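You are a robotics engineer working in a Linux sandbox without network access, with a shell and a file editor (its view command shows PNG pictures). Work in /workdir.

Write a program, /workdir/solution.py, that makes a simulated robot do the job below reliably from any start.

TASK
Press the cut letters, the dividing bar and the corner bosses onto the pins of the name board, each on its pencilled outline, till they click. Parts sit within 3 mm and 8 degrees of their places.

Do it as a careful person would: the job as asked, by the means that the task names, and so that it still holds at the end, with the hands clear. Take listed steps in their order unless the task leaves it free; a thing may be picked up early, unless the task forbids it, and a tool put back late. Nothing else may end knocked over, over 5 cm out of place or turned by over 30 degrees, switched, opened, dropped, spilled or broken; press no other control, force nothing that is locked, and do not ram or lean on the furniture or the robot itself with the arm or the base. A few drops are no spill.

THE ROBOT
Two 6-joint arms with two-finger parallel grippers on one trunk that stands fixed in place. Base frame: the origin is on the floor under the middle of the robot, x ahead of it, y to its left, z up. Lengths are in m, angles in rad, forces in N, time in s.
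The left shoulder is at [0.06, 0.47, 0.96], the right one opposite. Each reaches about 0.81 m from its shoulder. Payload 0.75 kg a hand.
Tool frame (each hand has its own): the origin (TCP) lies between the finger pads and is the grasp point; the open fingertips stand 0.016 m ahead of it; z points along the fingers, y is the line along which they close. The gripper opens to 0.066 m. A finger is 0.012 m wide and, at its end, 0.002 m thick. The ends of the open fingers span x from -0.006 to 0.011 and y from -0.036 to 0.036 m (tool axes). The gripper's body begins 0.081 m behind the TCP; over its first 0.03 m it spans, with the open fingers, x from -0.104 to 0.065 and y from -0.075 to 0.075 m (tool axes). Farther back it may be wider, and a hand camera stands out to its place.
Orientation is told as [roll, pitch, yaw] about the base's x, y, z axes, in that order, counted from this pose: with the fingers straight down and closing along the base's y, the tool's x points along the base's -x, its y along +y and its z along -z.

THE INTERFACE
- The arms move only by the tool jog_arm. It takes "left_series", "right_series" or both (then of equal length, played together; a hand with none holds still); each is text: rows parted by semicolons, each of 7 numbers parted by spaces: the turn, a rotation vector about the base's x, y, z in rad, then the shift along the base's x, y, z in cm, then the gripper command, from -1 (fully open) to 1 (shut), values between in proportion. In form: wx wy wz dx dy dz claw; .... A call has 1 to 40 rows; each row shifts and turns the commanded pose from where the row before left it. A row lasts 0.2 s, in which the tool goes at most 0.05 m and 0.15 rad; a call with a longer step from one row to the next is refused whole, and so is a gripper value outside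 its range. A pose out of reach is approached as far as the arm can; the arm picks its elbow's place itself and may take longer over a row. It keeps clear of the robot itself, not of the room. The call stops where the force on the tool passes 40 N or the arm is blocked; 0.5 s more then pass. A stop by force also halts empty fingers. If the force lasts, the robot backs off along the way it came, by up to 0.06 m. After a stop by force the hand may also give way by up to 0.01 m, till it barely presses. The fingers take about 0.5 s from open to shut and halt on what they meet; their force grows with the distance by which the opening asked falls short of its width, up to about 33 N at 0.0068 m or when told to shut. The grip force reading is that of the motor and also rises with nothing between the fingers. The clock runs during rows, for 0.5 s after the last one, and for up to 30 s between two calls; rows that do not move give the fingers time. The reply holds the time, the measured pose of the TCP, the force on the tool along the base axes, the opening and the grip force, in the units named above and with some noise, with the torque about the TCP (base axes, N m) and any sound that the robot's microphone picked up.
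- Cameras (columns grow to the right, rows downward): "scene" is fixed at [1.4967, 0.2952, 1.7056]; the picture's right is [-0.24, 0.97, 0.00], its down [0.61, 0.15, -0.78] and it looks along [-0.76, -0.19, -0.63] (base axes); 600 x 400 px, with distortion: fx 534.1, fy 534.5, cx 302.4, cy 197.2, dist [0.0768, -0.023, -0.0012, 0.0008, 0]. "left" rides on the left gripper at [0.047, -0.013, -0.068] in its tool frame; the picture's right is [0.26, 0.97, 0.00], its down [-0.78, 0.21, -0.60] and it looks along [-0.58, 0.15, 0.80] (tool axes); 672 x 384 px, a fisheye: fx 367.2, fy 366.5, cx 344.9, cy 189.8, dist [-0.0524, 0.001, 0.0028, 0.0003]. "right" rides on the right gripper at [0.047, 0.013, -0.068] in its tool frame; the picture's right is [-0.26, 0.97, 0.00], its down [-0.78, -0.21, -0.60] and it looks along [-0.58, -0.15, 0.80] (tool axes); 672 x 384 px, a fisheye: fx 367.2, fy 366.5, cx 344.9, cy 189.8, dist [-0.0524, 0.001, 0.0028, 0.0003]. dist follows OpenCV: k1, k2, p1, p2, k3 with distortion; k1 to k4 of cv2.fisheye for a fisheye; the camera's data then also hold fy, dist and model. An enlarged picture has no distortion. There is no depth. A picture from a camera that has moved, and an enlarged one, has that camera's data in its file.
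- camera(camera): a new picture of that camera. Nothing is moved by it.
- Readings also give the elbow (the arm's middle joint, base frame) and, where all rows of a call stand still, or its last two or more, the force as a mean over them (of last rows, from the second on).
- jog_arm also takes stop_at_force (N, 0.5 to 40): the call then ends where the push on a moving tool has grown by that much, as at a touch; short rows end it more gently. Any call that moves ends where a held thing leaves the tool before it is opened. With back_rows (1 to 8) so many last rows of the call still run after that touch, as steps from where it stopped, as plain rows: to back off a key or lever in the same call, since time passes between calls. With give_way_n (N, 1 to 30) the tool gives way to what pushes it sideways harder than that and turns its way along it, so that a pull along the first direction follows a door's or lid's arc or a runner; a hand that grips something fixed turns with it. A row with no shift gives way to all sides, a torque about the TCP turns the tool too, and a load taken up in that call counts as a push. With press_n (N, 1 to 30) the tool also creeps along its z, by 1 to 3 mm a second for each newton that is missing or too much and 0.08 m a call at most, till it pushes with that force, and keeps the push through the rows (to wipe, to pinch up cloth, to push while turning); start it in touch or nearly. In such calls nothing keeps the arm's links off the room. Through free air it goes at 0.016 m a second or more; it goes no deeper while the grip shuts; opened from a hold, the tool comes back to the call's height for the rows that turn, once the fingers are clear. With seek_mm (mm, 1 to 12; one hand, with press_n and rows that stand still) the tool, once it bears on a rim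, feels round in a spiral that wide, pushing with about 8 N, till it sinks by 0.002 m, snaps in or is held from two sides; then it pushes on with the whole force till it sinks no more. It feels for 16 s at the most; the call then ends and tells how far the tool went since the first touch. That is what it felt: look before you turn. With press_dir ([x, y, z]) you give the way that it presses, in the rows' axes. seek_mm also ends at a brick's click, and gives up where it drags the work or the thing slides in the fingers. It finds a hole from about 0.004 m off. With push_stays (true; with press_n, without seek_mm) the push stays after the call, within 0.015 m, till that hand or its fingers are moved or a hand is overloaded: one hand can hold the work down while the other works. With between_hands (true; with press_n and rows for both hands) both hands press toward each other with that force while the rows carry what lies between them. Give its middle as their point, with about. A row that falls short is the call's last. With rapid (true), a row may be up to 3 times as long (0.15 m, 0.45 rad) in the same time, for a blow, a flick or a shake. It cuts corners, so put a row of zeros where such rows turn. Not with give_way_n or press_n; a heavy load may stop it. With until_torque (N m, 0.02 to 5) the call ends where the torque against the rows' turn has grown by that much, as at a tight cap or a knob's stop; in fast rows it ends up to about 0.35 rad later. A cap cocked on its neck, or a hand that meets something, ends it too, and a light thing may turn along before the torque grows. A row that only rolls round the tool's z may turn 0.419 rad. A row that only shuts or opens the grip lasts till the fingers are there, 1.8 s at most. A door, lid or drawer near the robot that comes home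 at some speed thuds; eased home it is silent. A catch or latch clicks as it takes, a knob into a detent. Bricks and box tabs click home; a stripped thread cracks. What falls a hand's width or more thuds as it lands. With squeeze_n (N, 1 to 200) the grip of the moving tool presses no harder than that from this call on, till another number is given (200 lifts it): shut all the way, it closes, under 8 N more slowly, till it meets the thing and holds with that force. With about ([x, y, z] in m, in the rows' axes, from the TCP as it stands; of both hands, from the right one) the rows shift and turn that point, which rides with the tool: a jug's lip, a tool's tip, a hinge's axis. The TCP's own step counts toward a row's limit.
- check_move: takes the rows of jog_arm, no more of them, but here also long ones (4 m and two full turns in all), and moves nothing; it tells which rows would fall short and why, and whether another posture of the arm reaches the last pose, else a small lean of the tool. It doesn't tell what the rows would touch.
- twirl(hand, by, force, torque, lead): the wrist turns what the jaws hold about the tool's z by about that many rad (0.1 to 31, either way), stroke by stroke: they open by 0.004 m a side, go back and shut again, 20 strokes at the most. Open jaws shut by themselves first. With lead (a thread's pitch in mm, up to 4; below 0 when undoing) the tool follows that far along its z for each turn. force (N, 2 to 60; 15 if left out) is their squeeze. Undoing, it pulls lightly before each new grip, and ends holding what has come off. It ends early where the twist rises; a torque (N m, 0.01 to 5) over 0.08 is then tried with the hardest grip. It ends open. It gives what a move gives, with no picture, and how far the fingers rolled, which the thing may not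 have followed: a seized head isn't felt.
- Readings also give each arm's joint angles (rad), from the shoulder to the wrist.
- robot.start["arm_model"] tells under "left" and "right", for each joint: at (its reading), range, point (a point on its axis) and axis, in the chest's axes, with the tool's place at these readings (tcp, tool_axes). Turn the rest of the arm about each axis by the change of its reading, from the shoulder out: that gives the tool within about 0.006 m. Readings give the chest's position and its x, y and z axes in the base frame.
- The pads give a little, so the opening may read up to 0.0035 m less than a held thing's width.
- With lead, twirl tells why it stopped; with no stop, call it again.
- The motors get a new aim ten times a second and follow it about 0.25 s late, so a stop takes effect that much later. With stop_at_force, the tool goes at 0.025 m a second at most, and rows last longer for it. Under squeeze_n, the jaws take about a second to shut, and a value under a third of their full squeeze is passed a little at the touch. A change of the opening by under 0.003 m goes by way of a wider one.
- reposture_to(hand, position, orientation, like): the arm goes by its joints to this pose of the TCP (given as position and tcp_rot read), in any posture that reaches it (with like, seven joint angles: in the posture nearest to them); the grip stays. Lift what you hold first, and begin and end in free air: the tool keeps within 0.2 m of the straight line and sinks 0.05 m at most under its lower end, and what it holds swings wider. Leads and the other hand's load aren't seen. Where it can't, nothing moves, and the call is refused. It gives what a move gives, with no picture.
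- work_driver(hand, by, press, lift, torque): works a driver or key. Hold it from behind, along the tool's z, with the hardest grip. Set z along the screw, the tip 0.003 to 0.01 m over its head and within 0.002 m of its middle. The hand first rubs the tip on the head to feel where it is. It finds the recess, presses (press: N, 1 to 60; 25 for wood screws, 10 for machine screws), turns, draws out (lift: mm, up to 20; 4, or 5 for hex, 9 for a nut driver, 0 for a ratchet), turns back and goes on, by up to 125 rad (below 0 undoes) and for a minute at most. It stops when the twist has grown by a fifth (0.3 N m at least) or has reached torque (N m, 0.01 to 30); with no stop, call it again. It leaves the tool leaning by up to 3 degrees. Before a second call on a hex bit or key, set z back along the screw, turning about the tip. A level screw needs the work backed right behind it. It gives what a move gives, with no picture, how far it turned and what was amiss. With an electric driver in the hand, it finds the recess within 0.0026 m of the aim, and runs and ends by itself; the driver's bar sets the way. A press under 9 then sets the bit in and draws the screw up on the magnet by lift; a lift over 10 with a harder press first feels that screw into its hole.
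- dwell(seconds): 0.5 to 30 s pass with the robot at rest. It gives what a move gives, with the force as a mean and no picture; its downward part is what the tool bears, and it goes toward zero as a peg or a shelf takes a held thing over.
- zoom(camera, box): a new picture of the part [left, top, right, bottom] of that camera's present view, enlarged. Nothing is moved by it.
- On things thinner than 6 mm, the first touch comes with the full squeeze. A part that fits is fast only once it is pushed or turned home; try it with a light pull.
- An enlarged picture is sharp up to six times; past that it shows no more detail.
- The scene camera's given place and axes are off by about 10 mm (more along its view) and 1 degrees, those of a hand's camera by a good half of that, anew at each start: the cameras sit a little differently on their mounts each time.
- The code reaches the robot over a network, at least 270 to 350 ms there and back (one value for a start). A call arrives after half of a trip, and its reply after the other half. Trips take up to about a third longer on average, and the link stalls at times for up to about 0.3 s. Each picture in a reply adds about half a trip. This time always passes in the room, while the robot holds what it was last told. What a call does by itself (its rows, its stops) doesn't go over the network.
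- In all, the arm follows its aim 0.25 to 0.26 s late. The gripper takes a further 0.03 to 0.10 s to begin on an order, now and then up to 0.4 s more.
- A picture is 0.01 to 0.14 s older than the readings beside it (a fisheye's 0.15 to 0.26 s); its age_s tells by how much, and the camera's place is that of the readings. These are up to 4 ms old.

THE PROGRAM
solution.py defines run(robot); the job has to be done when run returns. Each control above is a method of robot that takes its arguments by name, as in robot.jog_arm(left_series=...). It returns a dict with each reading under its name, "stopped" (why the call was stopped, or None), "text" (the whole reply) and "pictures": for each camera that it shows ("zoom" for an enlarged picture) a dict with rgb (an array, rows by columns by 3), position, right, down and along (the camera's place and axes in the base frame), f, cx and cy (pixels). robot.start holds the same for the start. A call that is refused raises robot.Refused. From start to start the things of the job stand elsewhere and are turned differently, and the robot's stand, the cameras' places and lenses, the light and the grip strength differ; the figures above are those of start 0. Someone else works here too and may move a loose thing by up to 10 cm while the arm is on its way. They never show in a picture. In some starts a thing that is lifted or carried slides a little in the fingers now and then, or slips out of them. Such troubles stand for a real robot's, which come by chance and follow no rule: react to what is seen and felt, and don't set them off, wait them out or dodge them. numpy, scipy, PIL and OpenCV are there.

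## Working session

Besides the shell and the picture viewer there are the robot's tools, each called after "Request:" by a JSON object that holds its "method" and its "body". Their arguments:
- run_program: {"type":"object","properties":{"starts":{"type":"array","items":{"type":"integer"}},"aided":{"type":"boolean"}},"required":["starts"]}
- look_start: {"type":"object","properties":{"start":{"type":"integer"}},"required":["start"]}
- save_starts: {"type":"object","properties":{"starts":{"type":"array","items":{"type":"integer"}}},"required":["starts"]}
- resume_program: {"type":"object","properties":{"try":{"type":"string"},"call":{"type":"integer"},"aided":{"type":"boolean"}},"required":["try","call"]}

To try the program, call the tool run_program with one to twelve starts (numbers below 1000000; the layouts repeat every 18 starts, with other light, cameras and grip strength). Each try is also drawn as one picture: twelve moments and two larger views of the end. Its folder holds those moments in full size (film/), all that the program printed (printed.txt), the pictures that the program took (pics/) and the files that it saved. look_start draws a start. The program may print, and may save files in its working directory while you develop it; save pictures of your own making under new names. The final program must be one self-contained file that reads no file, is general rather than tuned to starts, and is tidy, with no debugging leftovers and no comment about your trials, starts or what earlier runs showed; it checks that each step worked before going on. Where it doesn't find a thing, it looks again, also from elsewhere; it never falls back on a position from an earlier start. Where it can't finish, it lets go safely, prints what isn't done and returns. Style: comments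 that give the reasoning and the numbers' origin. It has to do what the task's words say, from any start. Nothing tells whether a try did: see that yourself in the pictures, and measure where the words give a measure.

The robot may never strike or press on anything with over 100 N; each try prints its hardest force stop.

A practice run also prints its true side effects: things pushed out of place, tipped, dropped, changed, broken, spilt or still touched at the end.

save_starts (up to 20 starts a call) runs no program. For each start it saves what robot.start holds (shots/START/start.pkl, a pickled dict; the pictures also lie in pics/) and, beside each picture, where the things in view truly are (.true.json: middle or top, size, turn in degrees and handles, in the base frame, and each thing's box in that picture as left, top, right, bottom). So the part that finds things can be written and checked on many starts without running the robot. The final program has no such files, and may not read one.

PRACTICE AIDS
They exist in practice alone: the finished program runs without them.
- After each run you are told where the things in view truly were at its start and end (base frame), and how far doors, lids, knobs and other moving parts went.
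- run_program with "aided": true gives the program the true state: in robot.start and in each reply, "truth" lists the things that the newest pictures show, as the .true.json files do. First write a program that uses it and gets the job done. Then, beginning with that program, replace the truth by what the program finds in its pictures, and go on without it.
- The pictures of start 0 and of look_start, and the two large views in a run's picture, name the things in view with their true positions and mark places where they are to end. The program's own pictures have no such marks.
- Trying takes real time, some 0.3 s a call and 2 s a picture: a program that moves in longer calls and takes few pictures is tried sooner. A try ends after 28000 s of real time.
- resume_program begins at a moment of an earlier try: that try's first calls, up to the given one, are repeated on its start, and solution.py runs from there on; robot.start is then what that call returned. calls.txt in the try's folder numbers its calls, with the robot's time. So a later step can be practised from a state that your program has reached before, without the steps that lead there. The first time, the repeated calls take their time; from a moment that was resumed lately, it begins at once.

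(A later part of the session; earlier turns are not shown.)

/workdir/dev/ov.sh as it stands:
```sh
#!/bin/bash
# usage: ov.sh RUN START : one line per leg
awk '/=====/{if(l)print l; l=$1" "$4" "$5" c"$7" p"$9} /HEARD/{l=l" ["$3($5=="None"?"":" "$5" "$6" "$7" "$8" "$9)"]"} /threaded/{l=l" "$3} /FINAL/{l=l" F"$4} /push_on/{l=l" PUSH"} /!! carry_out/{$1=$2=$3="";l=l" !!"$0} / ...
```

Request:
{"method": "run_program", "body": {"starts": [36,37,38,39,40,41,42,43,44,45,46,47]}}

```text
start 36: the program ran to its end; ended at 1621 s after 1035 calls; force stops 0; side effects: none; picture: runs/019_start36/film.png
truly, at the start (base frame, m): name board middle [0.557, 0.036, 0.75], turned -90.0 degrees; cut letter middle [0.716, -0.356, 0.746], turned 5.0 degrees; cut letter middle [0.532, 0.263, 0.746], turned -163.0 degrees; cut letter middle [0.725, -0.198, 0.746], turned -67.0 degrees; cut letter middle [0.612, -0.195, 0.746], turned -147.0 degrees; cut letter middle [0.622, -0.328, 0.746], turned -179.0 degrees; cut letter middle [0.623, 0.477, 0.746], turned -13.0 degrees; cut letter middle [0.612, 0.268, 0.746], turned -93.0 degrees; cut letter middle [0.564, 0.374, 0.746], turned -154.0 degrees; dividing bar middle [0.477, -0.326, 0.746], turned 81.0 degrees; corner boss middle [0.5, -0.157, 0.748], turned 83.0 degrees; corner boss middle [0.564, -0.336, 0.748], turned -151.0 degrees; corner boss middle [0.647, 0.398, 0.748], turned -154.0 degrees; corner boss middle [0.682, 0.17, 0.748], turned -7.0 degrees
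truly, at the end (base frame, m): name board middle [0.525, 0.048, 0.75], turned -88.0 degrees; cut letter middle [0.562, 0.13, 0.758], turned -88.0 degrees; cut letter middle [0.572, 0.067, 0.758], turned -88.0 degrees; cut letter middle [0.563, 0.015, 0.758], turned -88.0 degrees; cut letter middle [0.576, -0.036, 0.758], turned -88.0 degrees; cut letter middle [0.474, 0.147, 0.758], turned -88.0 degrees; cut letter middle [0.469, 0.087, 0.758], turned -88.0 degrees; cut letter middle [0.48, 0.008, 0.758], turned -87.0 degrees; cut letter middle [0.472, -0.064, 0.758], turned -88.0 degrees; dividing bar middle [0.525, 0.048, 0.758], turned -88.0 degrees; corner boss middle [0.611, -0.095, 0.761], turned 22.0 degrees; corner boss middle [0.451, -0.101, 0.761], turned -154.0 degrees; corner boss middle [0.44, 0.191, 0.761], turned 25.0 degrees; corner boss middle [0.6, 0.196, 0.76], turned 70.0 degrees
truly, parts that move: clip jaw turns from 0 (shut) to 40 (open) degrees: -0 at the start, -0 to -0 on the way, -0 at the end
All 13 parts are pressed on.
sim 1621 real 1641

start 37: the program ran to its end; ended at 1578 s after 985 calls; force stops 0; side effects: none; picture: runs/019_start37/film.png
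truly, at the start (base frame, m): name board middle [0.564, 0.143, 0.75], turned -89.0 degrees; cut letter middle [0.554, -0.292, 0.746], turned -121.0 degrees; cut letter middle [0.423, 0.479, 0.746], turned -84.0 degrees; cut letter middle [0.464, -0.268, 0.746], turned 107.0 degrees; cut letter middle [0.53, -0.084, 0.746], turned -94.0 degrees; cut letter middle [0.624, -0.086, 0.746], turned 116.0 degrees; cut letter middle [0.51, 0.53, 0.746], turned 179.0 degrees; cut letter middle [0.656, 0.37, 0.746], turned 83.0 degrees; cut letter middle [0.504, 0.347, 0.746], turned 155.0 degrees; dividing bar middle [0.517, -0.193, 0.746], turned -11.0 degrees; corner boss middle [0.43, -0.125, 0.748], turned 133.0 degrees; corner boss middle [0.425, 0.007, 0.748], turned -59.0 degrees; corner boss middle [0.596, 0.457, 0.748], turned 73.0 degrees; corner boss middle [0.442, 0.553, 0.748], turned -22.0 degrees
truly, at the end (base frame, m): name board middle [0.544, 0.121, 0.75], turned -89.0 degrees; cut letter middle [0.581, 0.203, 0.758], turned -89.0 degrees; cut letter middle [0.59, 0.139, 0.758], turned -89.0 degrees; cut letter middle [0.581, 0.087, 0.758], turned 93.0 degrees; cut letter middle [0.593, 0.036, 0.758], turned -89.0 degrees; cut letter middle [0.494, 0.22, 0.758], turned -88.0 degrees; cut letter middle [0.488, 0.16, 0.758], turned -89.0 degrees; cut letter middle [0.498, 0.081, 0.758], turned -89.0 degrees; cut letter middle [0.489, 0.01, 0.758], turned -89.0 degrees; dividing bar middle [0.544, 0.121, 0.758], turned -89.0 degrees; corner boss middle [0.467, -0.027, 0.761], turned 64.0 degrees; corner boss middle [0.627, -0.024, 0.761], turned 7.0 degrees; corner boss middle [0.62, 0.268, 0.761], turned 4.0 degrees; corner boss middle [0.461, 0.265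, 0.761], turned -101.0 degrees
truly, parts that move: clip jaw turns from 0 (shut) to 40 (open) degrees: -0 at the start, -0 to -0 on the way, -0 at the end
All 13 parts are pressed on.
sim 1578 real 1570

start 38: the program ran to its end; ended at 1447 s after 904 calls; force stops 0; side effects: none; picture: runs/019_start38/film.png
truly, at the start (base frame, m): name board middle [0.515, 0.134, 0.75], turned -87.0 degrees; cut letter middle [0.619, -0.085, 0.746], turned -131.0 degrees; cut letter middle [0.398, 0.495, 0.746], turned 167.0 degrees; cut letter middle [0.481, -0.119, 0.746], turned 117.0 degrees; cut letter middle [0.49, -0.318, 0.746], turned -82.0 degrees; cut letter middle [0.384, -0.294, 0.746], turned -121.0 degrees; cut letter middle [0.608, 0.388, 0.746], turned 121.0 degrees; cut letter middle [0.428, 0.366, 0.746], turned -96.0 degrees; cut letter middle [0.544, 0.501, 0.746], turned 122.0 degrees; dividing bar middle [0.465, -0.235, 0.746], turned 0.0 degrees; corner boss middle [0.459, -0.061, 0.748], turned 118.0 degrees; corner boss middle [0.374, -0.081, 0.748], turned -177.0 degrees; corner boss middle [0.37, 0.364, 0.748], turned -172.0 degrees; corner boss middle [0.543, 0.394, 0.748], turned -126.0 degrees; set square middle [0.643, 0.326, 0.741], turned 102.0 degrees; paper weight middle [0.715, 0.165, 0.763], turned 90.0 degrees
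truly, at the end (base frame, m): name board middle [0.488, 0.165, 0.75], turned -86.0 degrees; cut letter middle [0.522, 0.248, 0.758], turned -87.0 degrees; cut letter middle [0.534, 0.185, 0.758], turned -87.0 degrees; cut letter middle [0.438, 0.052, 0.758], turned 93.0 degrees; cut letter middle [0.541, 0.082, 0.758], turned -86.0 degrees; cut letter middle [0.434, 0.262, 0.758], turned -86.0 degrees; cut letter middle [0.431, 0.202, 0.758], turned -86.0 degrees; cut letter middle [0.444, 0.123, 0.758], turned -86.0 degrees; cut letter middle [0.527, 0.132, 0.758], turned -85.0 degrees; dividing bar middle [0.488, 0.165, 0.758], turned 94.0 degrees; corner boss middle [0.578, 0.024, 0.761], turned 111.0 degrees; corner boss middle [0.418, 0.014, 0.761], turned 102.0 degrees; corner boss middle [0.399, 0.305, 0.761], turned -179.0 degrees; corner boss middle [0.559, 0.315, 0.761], turned 178.0 degrees
truly, parts that move: clip jaw turns from 0 (shut) to 40 (open) degrees: -0 at the start, -0 to -0 on the way, -0 at the end
All 13 parts are pressed on.
sim 1447 real 1506

start 39: the program ran to its end; ended at 1307 s after 815 calls; force stops 0; side effects: none; picture: runs/019_start39/film.png
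truly, at the start (base frame, m): name board middle [0.424, 0.184, 0.75], turned -93.0 degrees; cut letter middle [0.321, -0.117, 0.746], turned 8.0 degrees; cut letter middle [0.501, 0.459, 0.746], turned 80.0 degrees; cut letter middle [0.431, -0.129, 0.746], turned 20.0 degrees; cut letter middle [0.337, -0.269, 0.746], turned -108.0 degrees; cut letter middle [0.431, -0.032, 0.746], turned -159.0 degrees; cut letter middle [0.337, 0.417, 0.746], turned -26.0 degrees; cut letter middle [0.429, 0.542, 0.746], turned 3.0 degrees; cut letter middle [0.332, 0.544, 0.746], turned 45.0 degrees; dividing bar middle [0.402, -0.183, 0.746], turned 0.0 degrees; corner boss middle [0.319, -0.019, 0.748], turned 8.0 degrees; corner boss middle [0.532, -0.263, 0.748], turned -162.0 degrees; corner boss middle [0.401, 0.418, 0.748], turned 115.0 degrees; corner boss middle [0.497, 0.382, 0.748], turned -149.0 degrees; clip jaw middle [0.57, 0.537, 0.754], turned to -0.0 degrees (shut 0.0, open 40.0); binder clip middle [0.575, 0.535, 0.748], turned 160.0 degrees
truly, at the end (base frame, m): name board middle [0.421, 0.187, 0.75], turned -93.0 degrees; cut letter middle [0.464, 0.267, 0.758], turned -93.0 degrees; cut letter middle [0.469, 0.202, 0.758], turned -93.0 degrees; cut letter middle [0.456, 0.151, 0.758], turned 87.0 degrees; cut letter middle [0.464, 0.099, 0.758], turned -93.0 degrees; cut letter middle [0.378, 0.29, 0.758], turned -92.0 degrees; cut letter middle [0.368, 0.231, 0.758], turned -93.0 degrees; cut letter middle [0.372, 0.151, 0.758], turned -92.0 degrees; cut letter middle [0.358, 0.081, 0.758], turned -93.0 degrees; dividing bar middle [0.421, 0.187, 0.758], turned -93.0 degrees; corner boss middle [0.334, 0.045, 0.761], turned 5.0 degrees; corner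 boss middle [0.494, 0.038, 0.761], turned 146.0 degrees; corner boss middle [0.508, 0.329, 0.761], turned 53.0 degrees; corner boss middle [0.348, 0.337, 0.761], turned -161.0 degrees
truly, parts that move: clip jaw turns from 0 (shut) to 40 (open) degrees: -0 at the start, -0 to -0 on the way, -0 at the end
Trying again: the right camera shows no da where it was.
All 13 parts are pressed on.
sim 1307 real 1348

start 40: the program ran to its end; ended at 1164 s after 653 calls; force stops 0; side effects: nb letter on the floor; picture: runs/019_start40/film.png
truly, at the start (base frame, m): name board middle [0.577, 0.097, 0.75], turned -94.0 degrees; cut letter middle [0.607, -0.245, 0.746], turned -113.0 degrees; cut letter middle [0.609, 0.46, 0.746], turned -153.0 degrees; cut letter middle [0.64, -0.139, 0.746], turned -167.0 degrees; cut letter middle [0.48, -0.144, 0.746], turned 61.0 degrees; cut letter middle [0.691, -0.328, 0.746], turned 80.0 degrees; cut letter middle [0.695, 0.336, 0.746], turned 97.0 degrees; cut letter middle [0.609, 0.348, 0.746], turned -78.0 degrees; cut letter middle [0.533, 0.316, 0.746], turned -108.0 degrees; dividing bar middle [0.477, -0.349, 0.746], turned 83.0 degrees; corner boss middle [0.617, -0.316, 0.748], turned 51.0 degrees; corner boss middle [0.548, -0.178, 0.748], turned -97.0 degrees; corner boss middle [0.485, 0.393, 0.748], turned 87.0 degrees; corner boss middle [0.467, 0.355, 0.748], turned -99.0 degrees
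truly, at the end (base frame, m): name board middle [0.548, 0.074, 0.75], turned -94.0 degrees; cut letter middle [0.593, 0.152, 0.758], turned -95.0 degrees; cut letter middle [0.596, 0.088, 0.758], turned -94.0 degrees; cut letter middle [0.483, -0.031, 0.758], turned -95.0 degrees; cut letter middle [0.589, -0.015, 0.758], turned -94.0 degrees; cut letter middle [0.283, -0.104, 0.006], turned -27.0 degrees; cut letter middle [0.497, 0.119, 0.758], turned -94.0 degrees; cut letter middle [0.499, 0.039, 0.758], turned -94.0 degrees; cut letter middle [0.582, 0.037, 0.758], turned -94.0 degrees; dividing bar middle [0.477, -0.349, 0.746], turned 83.0 degrees; corner boss middle [0.617, -0.316, 0.748], turned 51.0 degrees; corner boss middle [0.548, -0.178, 0.748], turned -97.0 degrees; corner boss middle [0.485, 0.393, 0.748], turned 87.0 degrees; corner boss middle [0.467, 0.355, 0.748], turned -99.0 degrees
truly, parts that move: clip jaw turns from 0 (shut) to 40 (open) degrees: -0 at the start, -0 to -0 on the way, -0 at the end
Trying again: the right arm stopped: stopped in row 40 (right hand): the held thing left the tool; the commanded pose is now the measured one.
Trying again: the right camera shows no o where it was.
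Looking again: a part is missing or out of reach.
Giving up: the right arm stopped: stopped in row 9 (right hand): the arm was blocked (hand on something outside); the commanded pose is now the measured one.
Not pressed on: ni, bar, boss, boss, boss, boss.
sim 1163 real 1232

start 41: the program ran to its end; ended at 1348 s after 849 calls; force stops 0; side effects: none; picture: runs/019_start41/film.png
truly, at the start (base frame, m): name board middle [0.51, 0.082, 0.75], turned -95.0 degrees; cut letter middle [0.468, -0.229, 0.746], turned -122.0 degrees; cut letter middle [0.543, 0.505, 0.746], turned 94.0 degrees; cut letter middle [0.59, -0.402, 0.746], turned 144.0 degrees; cut letter middle [0.498, -0.136, 0.746], turned -77.0 degrees; cut letter middle [0.634, -0.166, 0.746], turned 82.0 degrees; cut letter middle [0.492, 0.352, 0.746], turned -76.0 degrees; cut letter middle [0.627, 0.307, 0.746], turned -12.0 degrees; cut letter middle [0.432, 0.354, 0.746], turned 95.0 degrees; dividing bar middle [0.506, -0.302, 0.746], turned -8.0 degrees; corner boss middle [0.429, -0.119, 0.748], turned -97.0 degrees; corner boss middle [0.42, -0.161, 0.748], turned -173.0 degrees; corner boss middle [0.586, 0.372, 0.748], turned -143.0 degrees; corner boss middle [0.69, 0.379, 0.748], turned 130.0 degrees
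truly, at the end (base frame, m): name board middle [0.501, 0.074, 0.75], turned -96.0 degrees; cut letter middle [0.548, 0.151, 0.758], turned -96.0 degrees; cut letter middle [0.549, 0.087, 0.758], turned -96.0 degrees; cut letter middle [0.534, 0.036, 0.758], turned -97.0 degrees; cut letter middle [0.539, -0.016, 0.758], turned -95.0 degrees; cut letter middle [0.463, 0.179, 0.758], turned -96.0 degrees; cut letter middle [0.45, 0.12, 0.758], turned -96.0 degrees; cut letter middle [0.45, 0.041, 0.758], turned -96.0 degrees; cut letter middle [0.433, -0.029, 0.758], turned -96.0 degrees; dividing bar middle [0.501, 0.074, 0.758], turned 84.0 degrees; corner boss middle [0.566, -0.079, 0.761], turned -10.0 degrees; corner boss middle [0.406, -0.063, 0.761], turned -91.0 degrees; corner boss middle [0.435, 0.227, 0.761], turned -126.0 degrees; corner boss middle [0.595, 0.211, 0.761], turned 119.0 degrees
truly, parts that move: clip jaw turns from 0 (shut) to 40 (open) degrees: -0 at the start, -0 to -0 on the way, -0 at the end
All 13 parts are pressed on.
sim 1348 real 1369

start 42: the program ran to its end; ended at 2378 s after 1297 calls; force stops 27, the hardest at 51 N; side effects: none; picture: runs/019_start42/film.png
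truly, at the start (base frame, m): name board middle [0.513, 0.095, 0.75], turned -86.0 degrees; cut letter middle [0.449, -0.121, 0.746], turned -69.0 degrees; cut letter middle [0.693, 0.274, 0.748], turned -173.0 degrees; cut letter middle [0.64, -0.348, 0.746], turned 109.0 degrees; cut letter middle [0.652, -0.115, 0.746], turned -5.0 degrees; cut letter middle [0.422, -0.39, 0.746], turned 19.0 degrees; cut letter middle [0.42, 0.396, 0.746], turned 174.0 degrees; cut letter middle [0.509, 0.331, 0.746], turned 87.0 degrees; cut letter middle [0.537, 0.511, 0.746], turned -62.0 degrees; dividing bar middle [0.515, -0.285, 0.746], turned 0.0 degrees; corner boss middle [0.536, -0.115, 0.748], turned 11.0 degrees; corner boss middle [0.652, -0.187, 0.748], turned -89.0 degrees; corner boss middle [0.691, 0.374, 0.748], turned -154.0 degrees; corner boss middle [0.608, 0.369, 0.748], turned -89.0 degrees
truly, at the end (base frame, m): name board middle [0.486, 0.099, 0.75], turned -86.0 degrees; cut letter middle [0.52, 0.182, 0.758], turned -87.0 degrees; cut letter middle [0.532, 0.119, 0.758], turned -86.0 degrees; cut letter middle [0.652, -0.352, 0.756], turned 88.0 degrees; cut letter middle [0.65, -0.113, 0.746], turned -4.0 degrees; cut letter middle [0.422, -0.39, 0.746], turned 19.0 degrees; cut letter middle [0.429, 0.136, 0.758], turned -85.0 degrees; cut letter middle [0.442, 0.057, 0.758], turned -86.0 degrees; cut letter middle [0.525, 0.067, 0.758], turned 94.0 degrees; dividing bar middle [0.515, -0.285, 0.746], turned 0.0 degrees; corner boss middle [0.536, -0.115, 0.748], turned 11.0 degrees; corner boss middle [0.652, -0.187, 0.748], turned -89.0 degrees; corner boss middle [0.556, 0.25, 0.761], turned 54.0 degrees; corner boss middle [0.396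, 0.239, 0.761], turned -25.0 degrees
truly, parts that move: clip jaw turns from 0 (shut) to 40 (open) degrees: -0 at the start, -0 to -0 on the way, -0 at the end
op); the commanded pose is now the measured one.
Trying again: the right arm stopped: stopped in row 3 (right hand): the force on the tool passed its limit at 40 N (the readings are from after the stop); the commanded pose is now the measured one.
Trying again: the right arm stopped: stopped in row 3 (right hand): the force on the tool passed its limit at 41 N (the readings are from after the stop); the commanded pose is now the measured one.
Trying again: the right arm stopped: stopped in row 3 (right hand): the force on the tool passed its limit at 40 N (the readings are from after the stop); the commanded pose is now the measured one.
Trying again: the right arm stopped: stopped in row 3 (right hand): the force on the tool passed its limit at 42 N (the readings are from after the stop); the commanded pose is now the measured one.
Trying again: the right arm stopped: stopped in row 3 (right hand): the force on the tool passed its limit at 40 N (the readings are from after the stop); the commanded pose is now the measured one.
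Trying again: the right arm stopped: stopped in row 3 (right hand): the force on the tool passed its limit at 40 N (the readings are from after the stop); the commanded pose is now the measured one.
Trying again: the right arm stopped: stopped in row 3 (right hand): the force on the tool passed its limit at 43 N (the readings are from after the stop); the commanded pose is now the measured one.
Trying again: the right arm stopped: stopped in row 3 (right hand): the force on the tool passed its limit at 40 N (the readings are from after the stop); the commanded pose is now the measured one.
Trying again: the right arm stopped: stopped in row 3 (right hand): the force on the tool passed its limit at 44 N (the readings are from after the stop); the commanded pose is now the measured one.
Trying again: the right arm stopped: stopped in row 3 (right hand): the force on the tool passed its limit at 41 N (the readings are from after the stop); the commanded pose is now the measured one.
Trying again: the right arm stopped: stopped in row 3 (right hand): the force on the tool passed its limit at 51 N (the readings are from after the stop); the commanded pose is now the measured one.
Trying again: the right arm stopped: stopped in row 3 (right hand): the force on the tool passed its limit at 43 N (the readings are from after the stop); the commanded pose is now the measured one.
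Not pressed on: da, ni, o, bar, boss, boss.
sim 2371 real 2510

start 43: the program ran to its end; ended at 1436 s after 923 calls; force stops 0; side effects: none; picture: runs/019_start43/film.png
truly, at the start (base frame, m): name board middle [0.503, 0.079, 0.75], turned 94.0 degrees; cut letter middle [0.478, -0.21, 0.746], turned -84.0 degrees; cut letter middle [0.471, 0.515, 0.746], turned 7.0 degrees; cut letter middle [0.548, -0.216, 0.746], turned -79.0 degrees; cut letter middle [0.55, -0.135, 0.746], turned -86.0 degrees; cut letter middle [0.664, -0.098, 0.746], turned -17.0 degrees; cut letter middle [0.424, 0.372, 0.746], turned -63.0 degrees; cut letter middle [0.525, 0.38, 0.746], turned -169.0 degrees; cut letter middle [0.652, 0.346, 0.746], turned -77.0 degrees; dividing bar middle [0.488, -0.332, 0.746], turned -138.0 degrees; corner boss middle [0.451, -0.129, 0.748], turned -23.0 degrees; corner boss middle [0.627, -0.271, 0.748], turned -103.0 degrees; corner boss middle [0.522, 0.29, 0.748], turned -76.0 degrees; corner boss middle [0.552, 0.46, 0.748], turned 103.0 degrees; set square middle [0.693, 0.276, 0.741], turned 102.0 degrees; clip jaw middle [0.67, 0.437, 0.754], turned to -0.0 degrees (shut 0.0, open 40.0)
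truly, at the end (base frame, m): name board middle [0.47, 0.068, 0.75], turned 92.0 degrees; cut letter middle [0.435, -0.015, 0.758], turned 93.0 degrees; cut letter middle [0.424, 0.049, 0.758], turned 92.0 degrees; cut letter middle [0.432, 0.101, 0.759], turned -88.0 degrees; cut letter middle [0.42, 0.152, 0.758], turned 92.0 degrees; cut letter middle [0.522, -0.031, 0.758], turned 92.0 degrees; cut letter middle [0.527, 0.029, 0.758], turned 93.0 degrees; cut letter middle [0.516, 0.108, 0.758], turned 92.0 degrees; cut letter middle [0.523, 0.18, 0.758], turned -88.0 degrees; dividing bar middle [0.47, 0.068, 0.758], turned 92.0 degrees; corner boss middle [0.396, -0.081, 0.761], turned 5.0 degrees; corner boss middle [0.556, -0.075, 0.761], turned 24.0 degrees; corner boss middle [0.544, 0.217, 0.761], turned -35.0 degrees; corner boss middle [0.384, 0.21, 0.761], turned 15.0 degrees
truly, parts that move: clip jaw turns from 0 (shut) to 40 (open) degrees: -0 at the start, -0 to -0 on the way, -0 at the end
All 13 parts are pressed on.
sim 1436 real 1489

start 44: the program ran to its end; ended at 1444 s after 920 calls; force stops 0; side effects: none; picture: runs/019_start44/film.png
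truly, at the start (base frame, m): name board middle [0.535, 0.09, 0.75], turned -90.0 degrees; cut letter middle [0.667, -0.328, 0.746], turned 115.0 degrees; cut letter middle [0.461, 0.381, 0.746], turned -19.0 degrees; cut letter middle [0.606, -0.223, 0.746], turned -84.0 degrees; cut letter middle [0.513, -0.162, 0.746], turned -98.0 degrees; cut letter middle [0.638, -0.117, 0.746], turned -79.0 degrees; cut letter middle [0.483, 0.467, 0.746], turned 119.0 degrees; cut letter middle [0.573, 0.361, 0.746], turned -83.0 degrees; cut letter middle [0.574, 0.457, 0.746], turned 16.0 degrees; dividing bar middle [0.466, -0.367, 0.746], turned -154.0 degrees; corner boss middle [0.413, -0.117, 0.748], turned -26.0 degrees; corner boss middle [0.601, -0.276, 0.748], turned 149.0 degrees; corner boss middle [0.633, 0.295, 0.748], turned 63.0 degrees; corner boss middle [0.448, 0.299, 0.748], turned 132.0 degrees
truly, at the end (base frame, m): name board middle [0.512, 0.085, 0.75], turned -88.0 degrees; cut letter middle [0.548, 0.168, 0.758], turned -88.0 degrees; cut letter middle [0.558, 0.104, 0.758], turned -88.0 degrees; cut letter middle [0.458, -0.026, 0.758], turned -89.0 degrees; cut letter middle [0.562, 0.001, 0.758], turned -88.0 degrees; cut letter middle [0.46, 0.184, 0.758], turned -88.0 degrees; cut letter middle [0.455, 0.124, 0.758], turned -88.0 degrees; cut letter middle [0.466, 0.045, 0.758], turned -88.0 degrees; cut letter middle [0.549, 0.052, 0.758], turned -88.0 degrees; dividing bar middle [0.512, 0.085, 0.758], turned 92.0 degrees; corner boss middle [0.437, -0.064, 0.761], turned 31.0 degrees; corner boss middle [0.597, -0.058, 0.761], turned -82.0 degrees; corner boss middle [0.586, 0.234, 0.761], turned 51.0 degrees; corner boss middle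 [0.426, 0.228, 0.761], turned 100.0 degrees
truly, parts that move: clip jaw turns from 0 (shut) to 40 (open) degrees: -0 at the start, -0 to -0 on the way, -0 at the end
All 13 parts are pressed on.
sim 1444 real 1530

start 45: the program ran to its end; ended at 1414 s after 842 calls; force stops 0; side effects: none; picture: runs/019_start45/film.png
truly, at the start (base frame, m): name board middle [0.51, 0.095, 0.75], turned -82.0 degrees; cut letter middle [0.485, -0.238, 0.746], turned -79.0 degrees; cut letter middle [0.456, 0.34, 0.746], turned -16.0 degrees; cut letter middle [0.605, -0.22, 0.746], turned 54.0 degrees; cut letter middle [0.506, -0.125, 0.746], turned -86.0 degrees; cut letter middle [0.621, -0.129, 0.746], turned -99.0 degrees; cut letter middle [0.477, 0.542, 0.746], turned 173.0 degrees; cut letter middle [0.574, 0.332, 0.746], turned -95.0 degrees; cut letter middle [0.535, 0.446, 0.746], turned -47.0 degrees; dividing bar middle [0.535, -0.333, 0.746], turned 5.0 degrees; corner boss middle [0.429, -0.158, 0.748], turned -60.0 degrees; corner boss middle [0.414, -0.201, 0.748], turned 29.0 degrees; corner boss middle [0.447, 0.438, 0.748], turned -153.0 degrees; corner boss middle [0.654, 0.239, 0.748], turned 5.0 degrees; clip jaw middle [0.67, 0.437, 0.754], turned to -0.0 degrees (shut 0.0, open 40.0); set square middle [0.693, 0.276, 0.741], turned 102.0 degrees
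truly, at the end (base frame, m): name board middle [0.488, 0.07, 0.75], turned -80.0 degrees; cut letter middle [0.512, 0.157, 0.758], turned -81.0 degrees; cut letter middle [0.531, 0.095, 0.758], turned -80.0 degrees; cut letter middle [0.45, -0.048, 0.758], turned 99.0 degrees; cut letter middle [0.549, -0.006, 0.758], turned -80.0 degrees; cut letter middle [0.423, 0.161, 0.758], turned -80.0 degrees; cut letter middle [0.426, 0.101, 0.758], turned -79.0 degrees; cut letter middle [0.448, 0.024, 0.758], turned -80.0 degrees; cut letter middle [0.53, 0.042, 0.758], turned 101.0 degrees; dividing bar middle [0.488, 0.07, 0.758], turned 100.0 degrees; corner boss middle [0.592, -0.06, 0.761], turned -152.0 degrees; corner boss middle [0.434, -0.088, 0.761], turned 133.0 degrees; corner boss middle [0.383, 0.2, 0.761], turned 167.0 degrees; corner boss middle [0.541, 0.228, 0.761], turned -35.0 degrees
truly, parts that move: clip jaw turns from 0 (shut) to 40 (open) degrees: -0 at the start, -0 to -0 on the way, -0 at the end
All 13 parts are pressed on.
sim 1414 real 1452

start 46: the program ran to its end; ended at 1587 s after 931 calls; force stops 0; side effects: none; picture: runs/019_start46/film.png
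truly, at the start (base frame, m): name board middle [0.451, 0.17, 0.75], turned -93.0 degrees; cut letter middle [0.54, -0.31, 0.746], turned 149.0 degrees; cut letter middle [0.525, 0.56, 0.746], turned -177.0 degrees; cut letter middle [0.47, -0.13, 0.746], turned 79.0 degrees; cut letter middle [0.486, -0.055, 0.746], turned -83.0 degrees; cut letter middle [0.629, 0.035, 0.746], turned 115.0 degrees; cut letter middle [0.624, 0.329, 0.747], turned -142.0 degrees; cut letter middle [0.585, 0.404, 0.746], turned 2.0 degrees; cut letter middle [0.408, 0.427, 0.746], turned -11.0 degrees; dividing bar middle [0.47, -0.239, 0.746], turned -3.0 degrees; corner boss middle [0.569, -0.101, 0.748], turned 59.0 degrees; corner boss middle [0.394, -0.042, 0.748], turned 106.0 degrees; corner boss middle [0.384, 0.512, 0.748], turned -74.0 degrees; corner boss middle [0.458, 0.467, 0.748], turned -114.0 degrees; clip jaw middle [0.62, 0.487, 0.754], turned to -0.0 degrees (shut 0.0, open 40.0); binder clip middle [0.625, 0.485, 0.748], turned 160.0 degrees
truly, at the end (base frame, m): name board middle [0.443, 0.174, 0.75], turned -93.0 degrees; cut letter middle [0.487, 0.253, 0.758], turned -93.0 degrees; cut letter middle [0.491, 0.189, 0.758], turned -93.0 degrees; cut letter middle [0.478, 0.138, 0.758], turned 86.0 degrees; cut letter middle [0.485, 0.086, 0.758], turned -94.0 degrees; cut letter middle [0.401, 0.278, 0.758], turned -93.0 degrees; cut letter middle [0.391, 0.218, 0.758], turned -93.0 degrees; cut letter middle [0.394, 0.139, 0.758], turned -93.0 degrees; cut letter middle [0.379, 0.068, 0.758], turned 86.0 degrees; dividing bar middle [0.443, 0.174, 0.758], turned -93.0 degrees; corner boss middle [0.515, 0.024, 0.761], turned 151.0 degrees; corner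 boss middle [0.355, 0.033, 0.761], turned 83.0 degrees; corner boss middle [0.531, 0.316, 0.761], turned -42.0 degrees; corner boss middle [0.371, 0.325, 0.761], turned -152.0 degrees
truly, parts that move: clip jaw turns from 0 (shut) to 40 (open) degrees: -0 at the start, -0 to -0 on the way, -0 at the end; clip jaw turns from 0 (shut) to 40 (open) degrees: -0 at the start, -0 to -0 on the way, -0 at the end; clip jaw turns from 0 (shut) to 40 (open) degrees: -0 at the start, -0 to -0 on the way, -0 at the end
Looking again: a part is missing or out of reach.
Trying again: the left arm stopped: stopped in row 11 (left hand): the held thing left the tool; the commanded pose is now the measured one.
Looking again: a part is missing or out of reach.
All 13 parts are pressed on.
sim 1587 real 1625

start 47: the program ran to its end; ended at 1619 s after 1007 calls; force stops 0; side effects: none; picture: runs/019_start47/film.png
truly, at the start (base frame, m): name board middle [0.551, 0.123, 0.75], turned -88.0 degrees; cut letter middle [0.595, -0.173, 0.746], turned 100.0 degrees; cut letter middle [0.523, 0.489, 0.746], turned -131.0 degrees; cut letter middle [0.675, -0.17, 0.746], turned -157.0 degrees; cut letter middle [0.507, -0.115, 0.746], turned -117.0 degrees; cut letter middle [0.588, -0.399, 0.746], turned -4.0 degrees; cut letter middle [0.48, 0.359, 0.746], turned -170.0 degrees; cut letter middle [0.655, 0.351, 0.746], turned 163.0 degrees; cut letter middle [0.636, 0.517, 0.746], turned -18.0 degrees; dividing bar middle [0.6, -0.298, 0.746], turned 0.0 degrees; corner boss middle [0.653, -0.085, 0.748], turned -138.0 degrees; corner boss middle [0.477, -0.266, 0.748], turned 63.0 degrees; corner boss middle [0.575, 0.387, 0.748], turned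 150.0 degrees; corner boss middle [0.46, 0.447, 0.748], turned -90.0 degrees
truly, at the end (base frame, m): name board middle [0.519, 0.091, 0.75], turned -87.0 degrees; cut letter middle [0.554, 0.174, 0.758], turned -88.0 degrees; cut letter middle [0.565, 0.111, 0.758], turned -88.0 degrees; cut letter middle [0.466, -0.02, 0.758], turned -86.0 degrees; cut letter middle [0.569, 0.008, 0.758], turned -87.0 degrees; cut letter middle [0.467, 0.19, 0.758], turned -87.0 degrees; cut letter middle [0.462, 0.13, 0.758], turned -88.0 degrees; cut letter middle [0.473, 0.051, 0.758], turned -87.0 degrees; cut letter middle [0.557, 0.058, 0.758], turned -88.0 degrees; dividing bar middle [0.519, 0.091, 0.758], turned 93.0 degrees; corner boss middle [0.605, -0.051, 0.761], turned -103.0 degrees; corner boss middle [0.445, -0.058, 0.761], turned -160.0 degrees; corner boss middle [0.592, 0.241, 0.761], turned 82.0 degrees; corner boss middle [0.432, 0.234, 0.761], turned -138.0 degrees
truly, parts that move: clip jaw turns from 0 (shut) to 40 (open) degrees: -0 at the start, -0 to -0 on the way, -0 at the end
Trying again: the left arm stopped: stopped in row 11 (left hand): the held thing left the tool; the commanded pose is now the measured one.
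Trying again: the na has left the fingers.
All 13 parts are pressed on.
sim 1618 real 1626
```

```bash
cd /workdir; ls runs | tail -15; wc -l src/*; dev/ov.sh 19 40 | cut -c1-220 | tail -60
```

```text
018_start25
018_start28
018_start31
019_start36
019_start37
019_start38
019_start39
019_start40
019_start41
019_start42
019_start43
019_start44
019_start45
019_start46
019_start47
   106 src/10_frames.py
   306 src/20_shapes.py
   196 src/20_shapes.py.in
   187 src/30_vision.py
    72 src/33_map.py
   224 src/35_finding.py
   204 src/40_arm.py
    94 src/50_survey.py
    86 src/60_grips.py
   192 src/70_planning.py
   396 src/80_hand.py
   240 src/90_job.py
  2303 total
114 right ni c7.8 pNone [thud stopped in row 40 (right] !!   the right arm stopped: stopped in row 40 (right hand): the held thing left the tool; the commanded pose is now the measured one
185 right aa c9.0 pNone
250 left aa c2.5 p0 True [snap] slid F0.35
328 left ya c0.5 p6 True [snap] slid F0.06
404 right o c0.3 p7 !!   the right camera shows no o where it was
440 right o c0.5 p7 True [snap] slid F0.09
567 left la c5.6 pNone
615 left la c0.4 p5 True [snap] slid F0.16
696 left o c2.5 p2 True [snap] slid F0.09
774 left na c8.8 pNone
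816 left na c3.3 p1 True [snap] slid F0.09
902 right da c9.6 pNone
949 right da c4.3 p3 True [snap] slid F0.22 LOOK [None stopped in row 9 (right] LOOK
```

```bash
cd /workdir; cat src/40_arm.py
```

```text
# ---------------------------------------------------------------------------------------------
# The arms. Lengths and ranges are those of robot.start["arm_model"]. The six joints are waist,
# shoulder, elbow, forearm roll, wrist pitch and wrist roll.
# ---------------------------------------------------------------------------------------------

SENSE = {'left': -1.0, 'right': 1.0}
SHOULDER = {'left': np.array([0.06, 0.47, 0.96]), 'right': np.array([0.06, -0.47, 0.96])}
UPPER_ARM, UPPER_BEND = np.hypot(0.3, 0.05955), np.arctan2(0.05955, 0.3)
FOREARM, HAND = 0.3, 0.1997
LOWEST = np.array([-3.05, -1.81, 0.4, -3.05, -1.83, -3.05])     # the elbow stays short of straight
HIGHEST = np.array([3.05, 1.22, 3.1, 3.05, 2.19, 3.05])
FULL_OPENING = 66 * MM
BEAM_FRONT, BEAM_TOP = 0.195, 0.845     # the robot's own cross-beam, with 12 mm to spare

# Corners of the hand in the tool frame: fingertips, body, and the bracket that stands out behind.
HAND_CORNERS = np.array([(x, side * y, z) for side in (-1, 1) for x, y, z in (
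    (-6, 36, 16), (8, 36, 16), (65, 75, -81), (-35, 75, -81), (-104, 40, -102))]) * MM


def forward(name, joints):
    """The tool's pose at these joint angles."""
    waist, shoulder, elbow, roll, pitch, twist = np.moveaxis(joints, -1, 0)
    sense = SENSE[name]
    plane = about(2, sense * waist)
    forearm = plane @ about(1, shoulder + elbow)
    tool = forearm @ about(2, sense * roll) @ about(1, pitch) @ about(2, sense * twist)
    return frame(tool, SHOULDER[name] + (plane @ about(1, shoulder + UPPER_BEND))[..., 2]
                 * UPPER_ARM + forearm[..., 2] * FOREARM + tool[..., 2] * HAND)


def backward(name, pose):
    """Joint angles for a pose of the tool. Out of reach, the elbow comes out below its range."""
    sense = SENSE[name]
    x, y, z = np.moveaxis(pose[..., :3, 3] - pose[..., :3, 2] * HAND - SHOULDER[name], -1, 0)
    bend = np.arccos(np.clip((x * x + y * y + z * z - UPPER_ARM ** 2 - FOREARM ** 2)
                             / (2 * UPPER_ARM * FOREARM), -1, 1))
    upper = np.arctan2(np.hypot(x, y), z) - np.arctan2(FOREARM * np.sin(bend),
                                                       UPPER_ARM + FOREARM * np.cos(bend))
    bearing = np.arctan2(y, x)
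    wrist = about(1, -upper - bend) @ about(2, -bearing) @ pose[..., :3, :3]
    return np.stack([sense * bearing, upper - UPPER_BEND, bend + UPPER_BEND,
                     sense * np.arctan2(wrist[..., 1, 2], wrist[..., 0, 2]),
                     np.arccos(np.clip(wrist[..., 2, 2], -1, 1)),
                     sense * np.arctan2(wrist[..., 2, 1], -wrist[..., 2, 0])], -1)


def leaning(heading, lean):
    """Fingers down and leaning towards the heading, with the camera on the upper side.

    The camera is mounted 35 degrees off the fingers, so at that lean it looks straight down.
    """
    return about(2, heading) @ about(1, np.pi - np.asarray(lean)) @ about(2, np.pi)


def swing(name, start, end):
    """Poses on a straight line from one to the other, so a part that slips lands on the table.

    The hand turns about the upright only, which keeps the part level, and never through pointing
    straight out, where the wrist roll ends. Pointing back, it is drawn in to stay within reach.
    """
    ends = shifted(np.array([start, end]), -SHOULDER[name])
    bearings = np.arctan2(ends[:, 1, 3], ends[:, 0, 3])
    sideways = (np.arctan2(ends[:, 0, 1], -ends[:, 1, 1]) - bearings) % (2 * np.pi)
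    turn = np.diff(sideways + bearings)[0]
    count = int(max(np.linalg.norm(end[:3, 3] - start[:3, 3]) / 0.02, abs(turn) / 0.08)) + 2
    line = np.linspace(*ends[:, :3, 3], count)
    headings = np.arctan2(line[:, 1], line[:, 0]) + np.linspace(*sideways, count)
    rest = np.linspace(np.zeros(3), turn_of(start[:3, :3].T @ about(2, -turn) @ end[:3, :3]), count)
    rotation = about(2, headings - headings[0]) @ start[:3, :3] @ turned(rest)
    wrist = (line - rotation[:, :, 2] * HAND) * (1, 1, 0)
    radius = np.linalg.norm(wrist, axis=1, keepdims=True)
    excess = np.maximum(radius - radius[[0, -1]].max(initial=0.5), 0)
    return frame(rotation, SHOULDER[name] + line - excess * unit(wrist))


class Trouble(Exception):
    """A step didn't work out; the text says what was seen or felt."""


class Arm:
    """One arm, moved by its joints so that each joint's friction can be made up for.

    A joint stays put until the command leads it by enough. SLACK is half the width of that dead
    band; `sag`, its middle, is learnt from where the joints come to rest.
    """
    SLACK = np.array([2, 20, 5, 3, 4, 3]) * 1e-3
    CLOSE = np.array([1.2, 2, 3, 6, 5, 8]) * 1e-3       # each moves the tool by about 1 mm or less
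    STIFFNESS = np.array([80, 230, 200, 12, 60, 5.0])   # N m / rad, from each joint's give under load
    PARKED = np.array([-0.3, -0.55, 2.0, 0, 1.6, 0])    # folded up beside the shoulder

    def __init__(self, robot, name):
        self.robot, self.name = robot, name
        self.claw, self.clicks = -1.0, 0
        self.read(robot.start)
        self.command, self.aim = self.told, self.joints
        self.sag = np.array([0, 0.024, 0, 0, 0, 0])
        self.mount = inverse(self.told) @ camera_pose(robot.start['pictures'][name])

    def read(self, reply):
        self.reply = reply
        self.listen(reply)
        self.opening = reply[self.name + '_grip_width']
        self.force = np.array(reply[self.name + '_force'])
        self.joints = np.delete(reply[self.name + '_joint angles'], 2)
        roll, pitch, yaw = reply[self.name + '_tcp_rot']
        self.refine(frame(about(2, yaw) @ about(1, pitch) @ about(0, roll) @ about(1, np.pi),
                          reply[self.name + '_position']))

    def listen(self, reply):
        self.clicks += any(word in str(reply.get('heard')) for word in ('snap', 'click'))

    def refine(self, told):
        """The joint angles come in steps of 0.1 degree, the tool's pose to 1 mrad and 0.1 mm."""
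        pose, noise = forward(self.name, self.joints), np.repeat([1e-3, 0.1 * MM], 3)
        slope = np.array([change_between(pose, near) / 1e-5 / noise
                          for near in forward(self.name, self.joints + 1e-5 * np.eye(6))])
        self.told = told
        self.joints = self.joints + np.linalg.solve(slope @ slope.T + np.eye(6) / 1.5e-3 ** 2,
                                                    slope @ (change_between(pose, told) / noise))

    def play(self, aims):
        """Send the arm through these commanded joint angles, a row or more for each."""
        rows, command, before = [], self.command, self.aim
        for aim in np.clip(aims, LOWEST, HIGHEST):
            step = change_between(command, forward(self.name, aim))
            pieces = int(max(np.linalg.norm(step[:3]) / 0.14, np.linalg.norm(step[3:]) / 0.045)) + 1
            for piece in range(1, pieces + 1):
                joints = before + (aim - before) * piece / pieces
                pose = forward(self.name, joints)
                numbers = np.r_[turn_of(pose[:3, :3] @ command[:3, :3].T),
                                (pose[:3, 3] - command[:3, 3]) * 100, self.claw]
                rows.append((' '.join(f'{n:.6f}' for n in numbers), pose, joints))
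                command = pose
            before = aim
        for first in range(0, len(rows), 40):
            batch = rows[first:first + 40]
            series = {self.name + '_series': '; '.join(row[0] for row in batch)}
            self.read(self.robot.jog_arm(**series))
            _, self.command, self.aim = batch[-1]
            why = self.reply['stopped'] or any('out of reach' in key for key in self.reply) and 'it fell short'
            if why:
                self.take_up_again()
                raise Trouble(f'the {self.name} arm stopped: {why}')

    def take_up_again(self):
        """A call that is cut short leaves the command at an unknown pose, so set a known one."""
        for lift in (0, 0.03, 0.1):     # higher up, if the robot finds itself in the way
            self.aim = self.joints - self.sag - (0, lift, 0, 0, 0, 0)
            self.command = forward(self.name, self.aim)
            angles = Rotation.from_matrix(self.command[:3, :3] @ about(1, np.pi)).as_euler('xyz')
            with contextlib.suppress(self.robot.Refused):
                return self.read(self.robot.reposture_to(
                    hand=self.name, position=self.command[:3, 3].tolist(), orientation=angles.tolist(),
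                    like=np.insert(self.aim, 2, 0).tolist()))
        self.command, self.aim = self.told, self.joints

    def follow(self, path):
        """Go through these joint angles, each joint led by its slack in the way that it turns."""
        start, path = self.joints, np.array(path)
        way = np.diff(np.vstack([start, path]), axis=0)
        turning = np.abs(path - start).max(0) > 0.5 * self.CLOSE
        lead = np.sign(way) * self.SLACK - self.sag
        aims = np.where(turning, np.vstack([start + lead[0], path + lead]), self.aim)
        self.play(np.vstack([aims, aims[-1:]]))

        lag = (self.joints - self.aim) - (self.sag - np.sign(way[-1]) * self.SLACK)
        self.sag = self.sag + 0.8 * lag * turning

    def glide(self, joints, pace=15 * MM):
        """Go straight to nearby joint angles; `pace` is the length of a row."""
        step = change_between(forward(self.name, self.joints), forward(self.name, joints))
        count = int(max(np.linalg.norm(step[3:]), np.linalg.norm(step[:3]) * HAND) / pace) + 1
        self.follow(np.linspace(self.joints, joints, count + 1)[1:])

    def settle(self, joints, tries=4):
        """Glide there again and again, till the joints read right."""
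        for _ in range(tries):
            off = np.abs(joints - self.joints) > self.CLOSE
            if not off.any():
                return
            self.glide(np.where(off, joints, self.joints))

    def route(self, joints):
        count = int((np.abs(joints - self.joints) / [0.07, 0.07, 0.09, 0.14, 0.14, 0.14]).max()) + 2
        return np.linspace(self.joints, joints, count)

    def travel(self, joints, floor):
        """Go there by the joints, with the shoulder raised wherever the hand is under the floor."""
        path = self.route(joints)
        for _ in range(3):
            corners = carry_all(forward(self.name, path), HAND_CORNERS)
            radius = np.linalg.norm((corners - SHOULDER[self.name])[..., :2], axis=-1)
            path[:, 1] -= (np.maximum(floor - corners[..., 2], 0) / (radius + 0.05)).max(1)
        self.follow(np.vstack([path[:1], path, path[-1:], joints]))

    def set_opening(self, opening):
        """The fingers go to this opening with the next move."""
        self.claw = float(np.clip(1 - 2 * opening / FULL_OPENING, -1, 1))

    def open_to(self, opening):
        self.set_opening(opening)
        self.play([self.aim])
```

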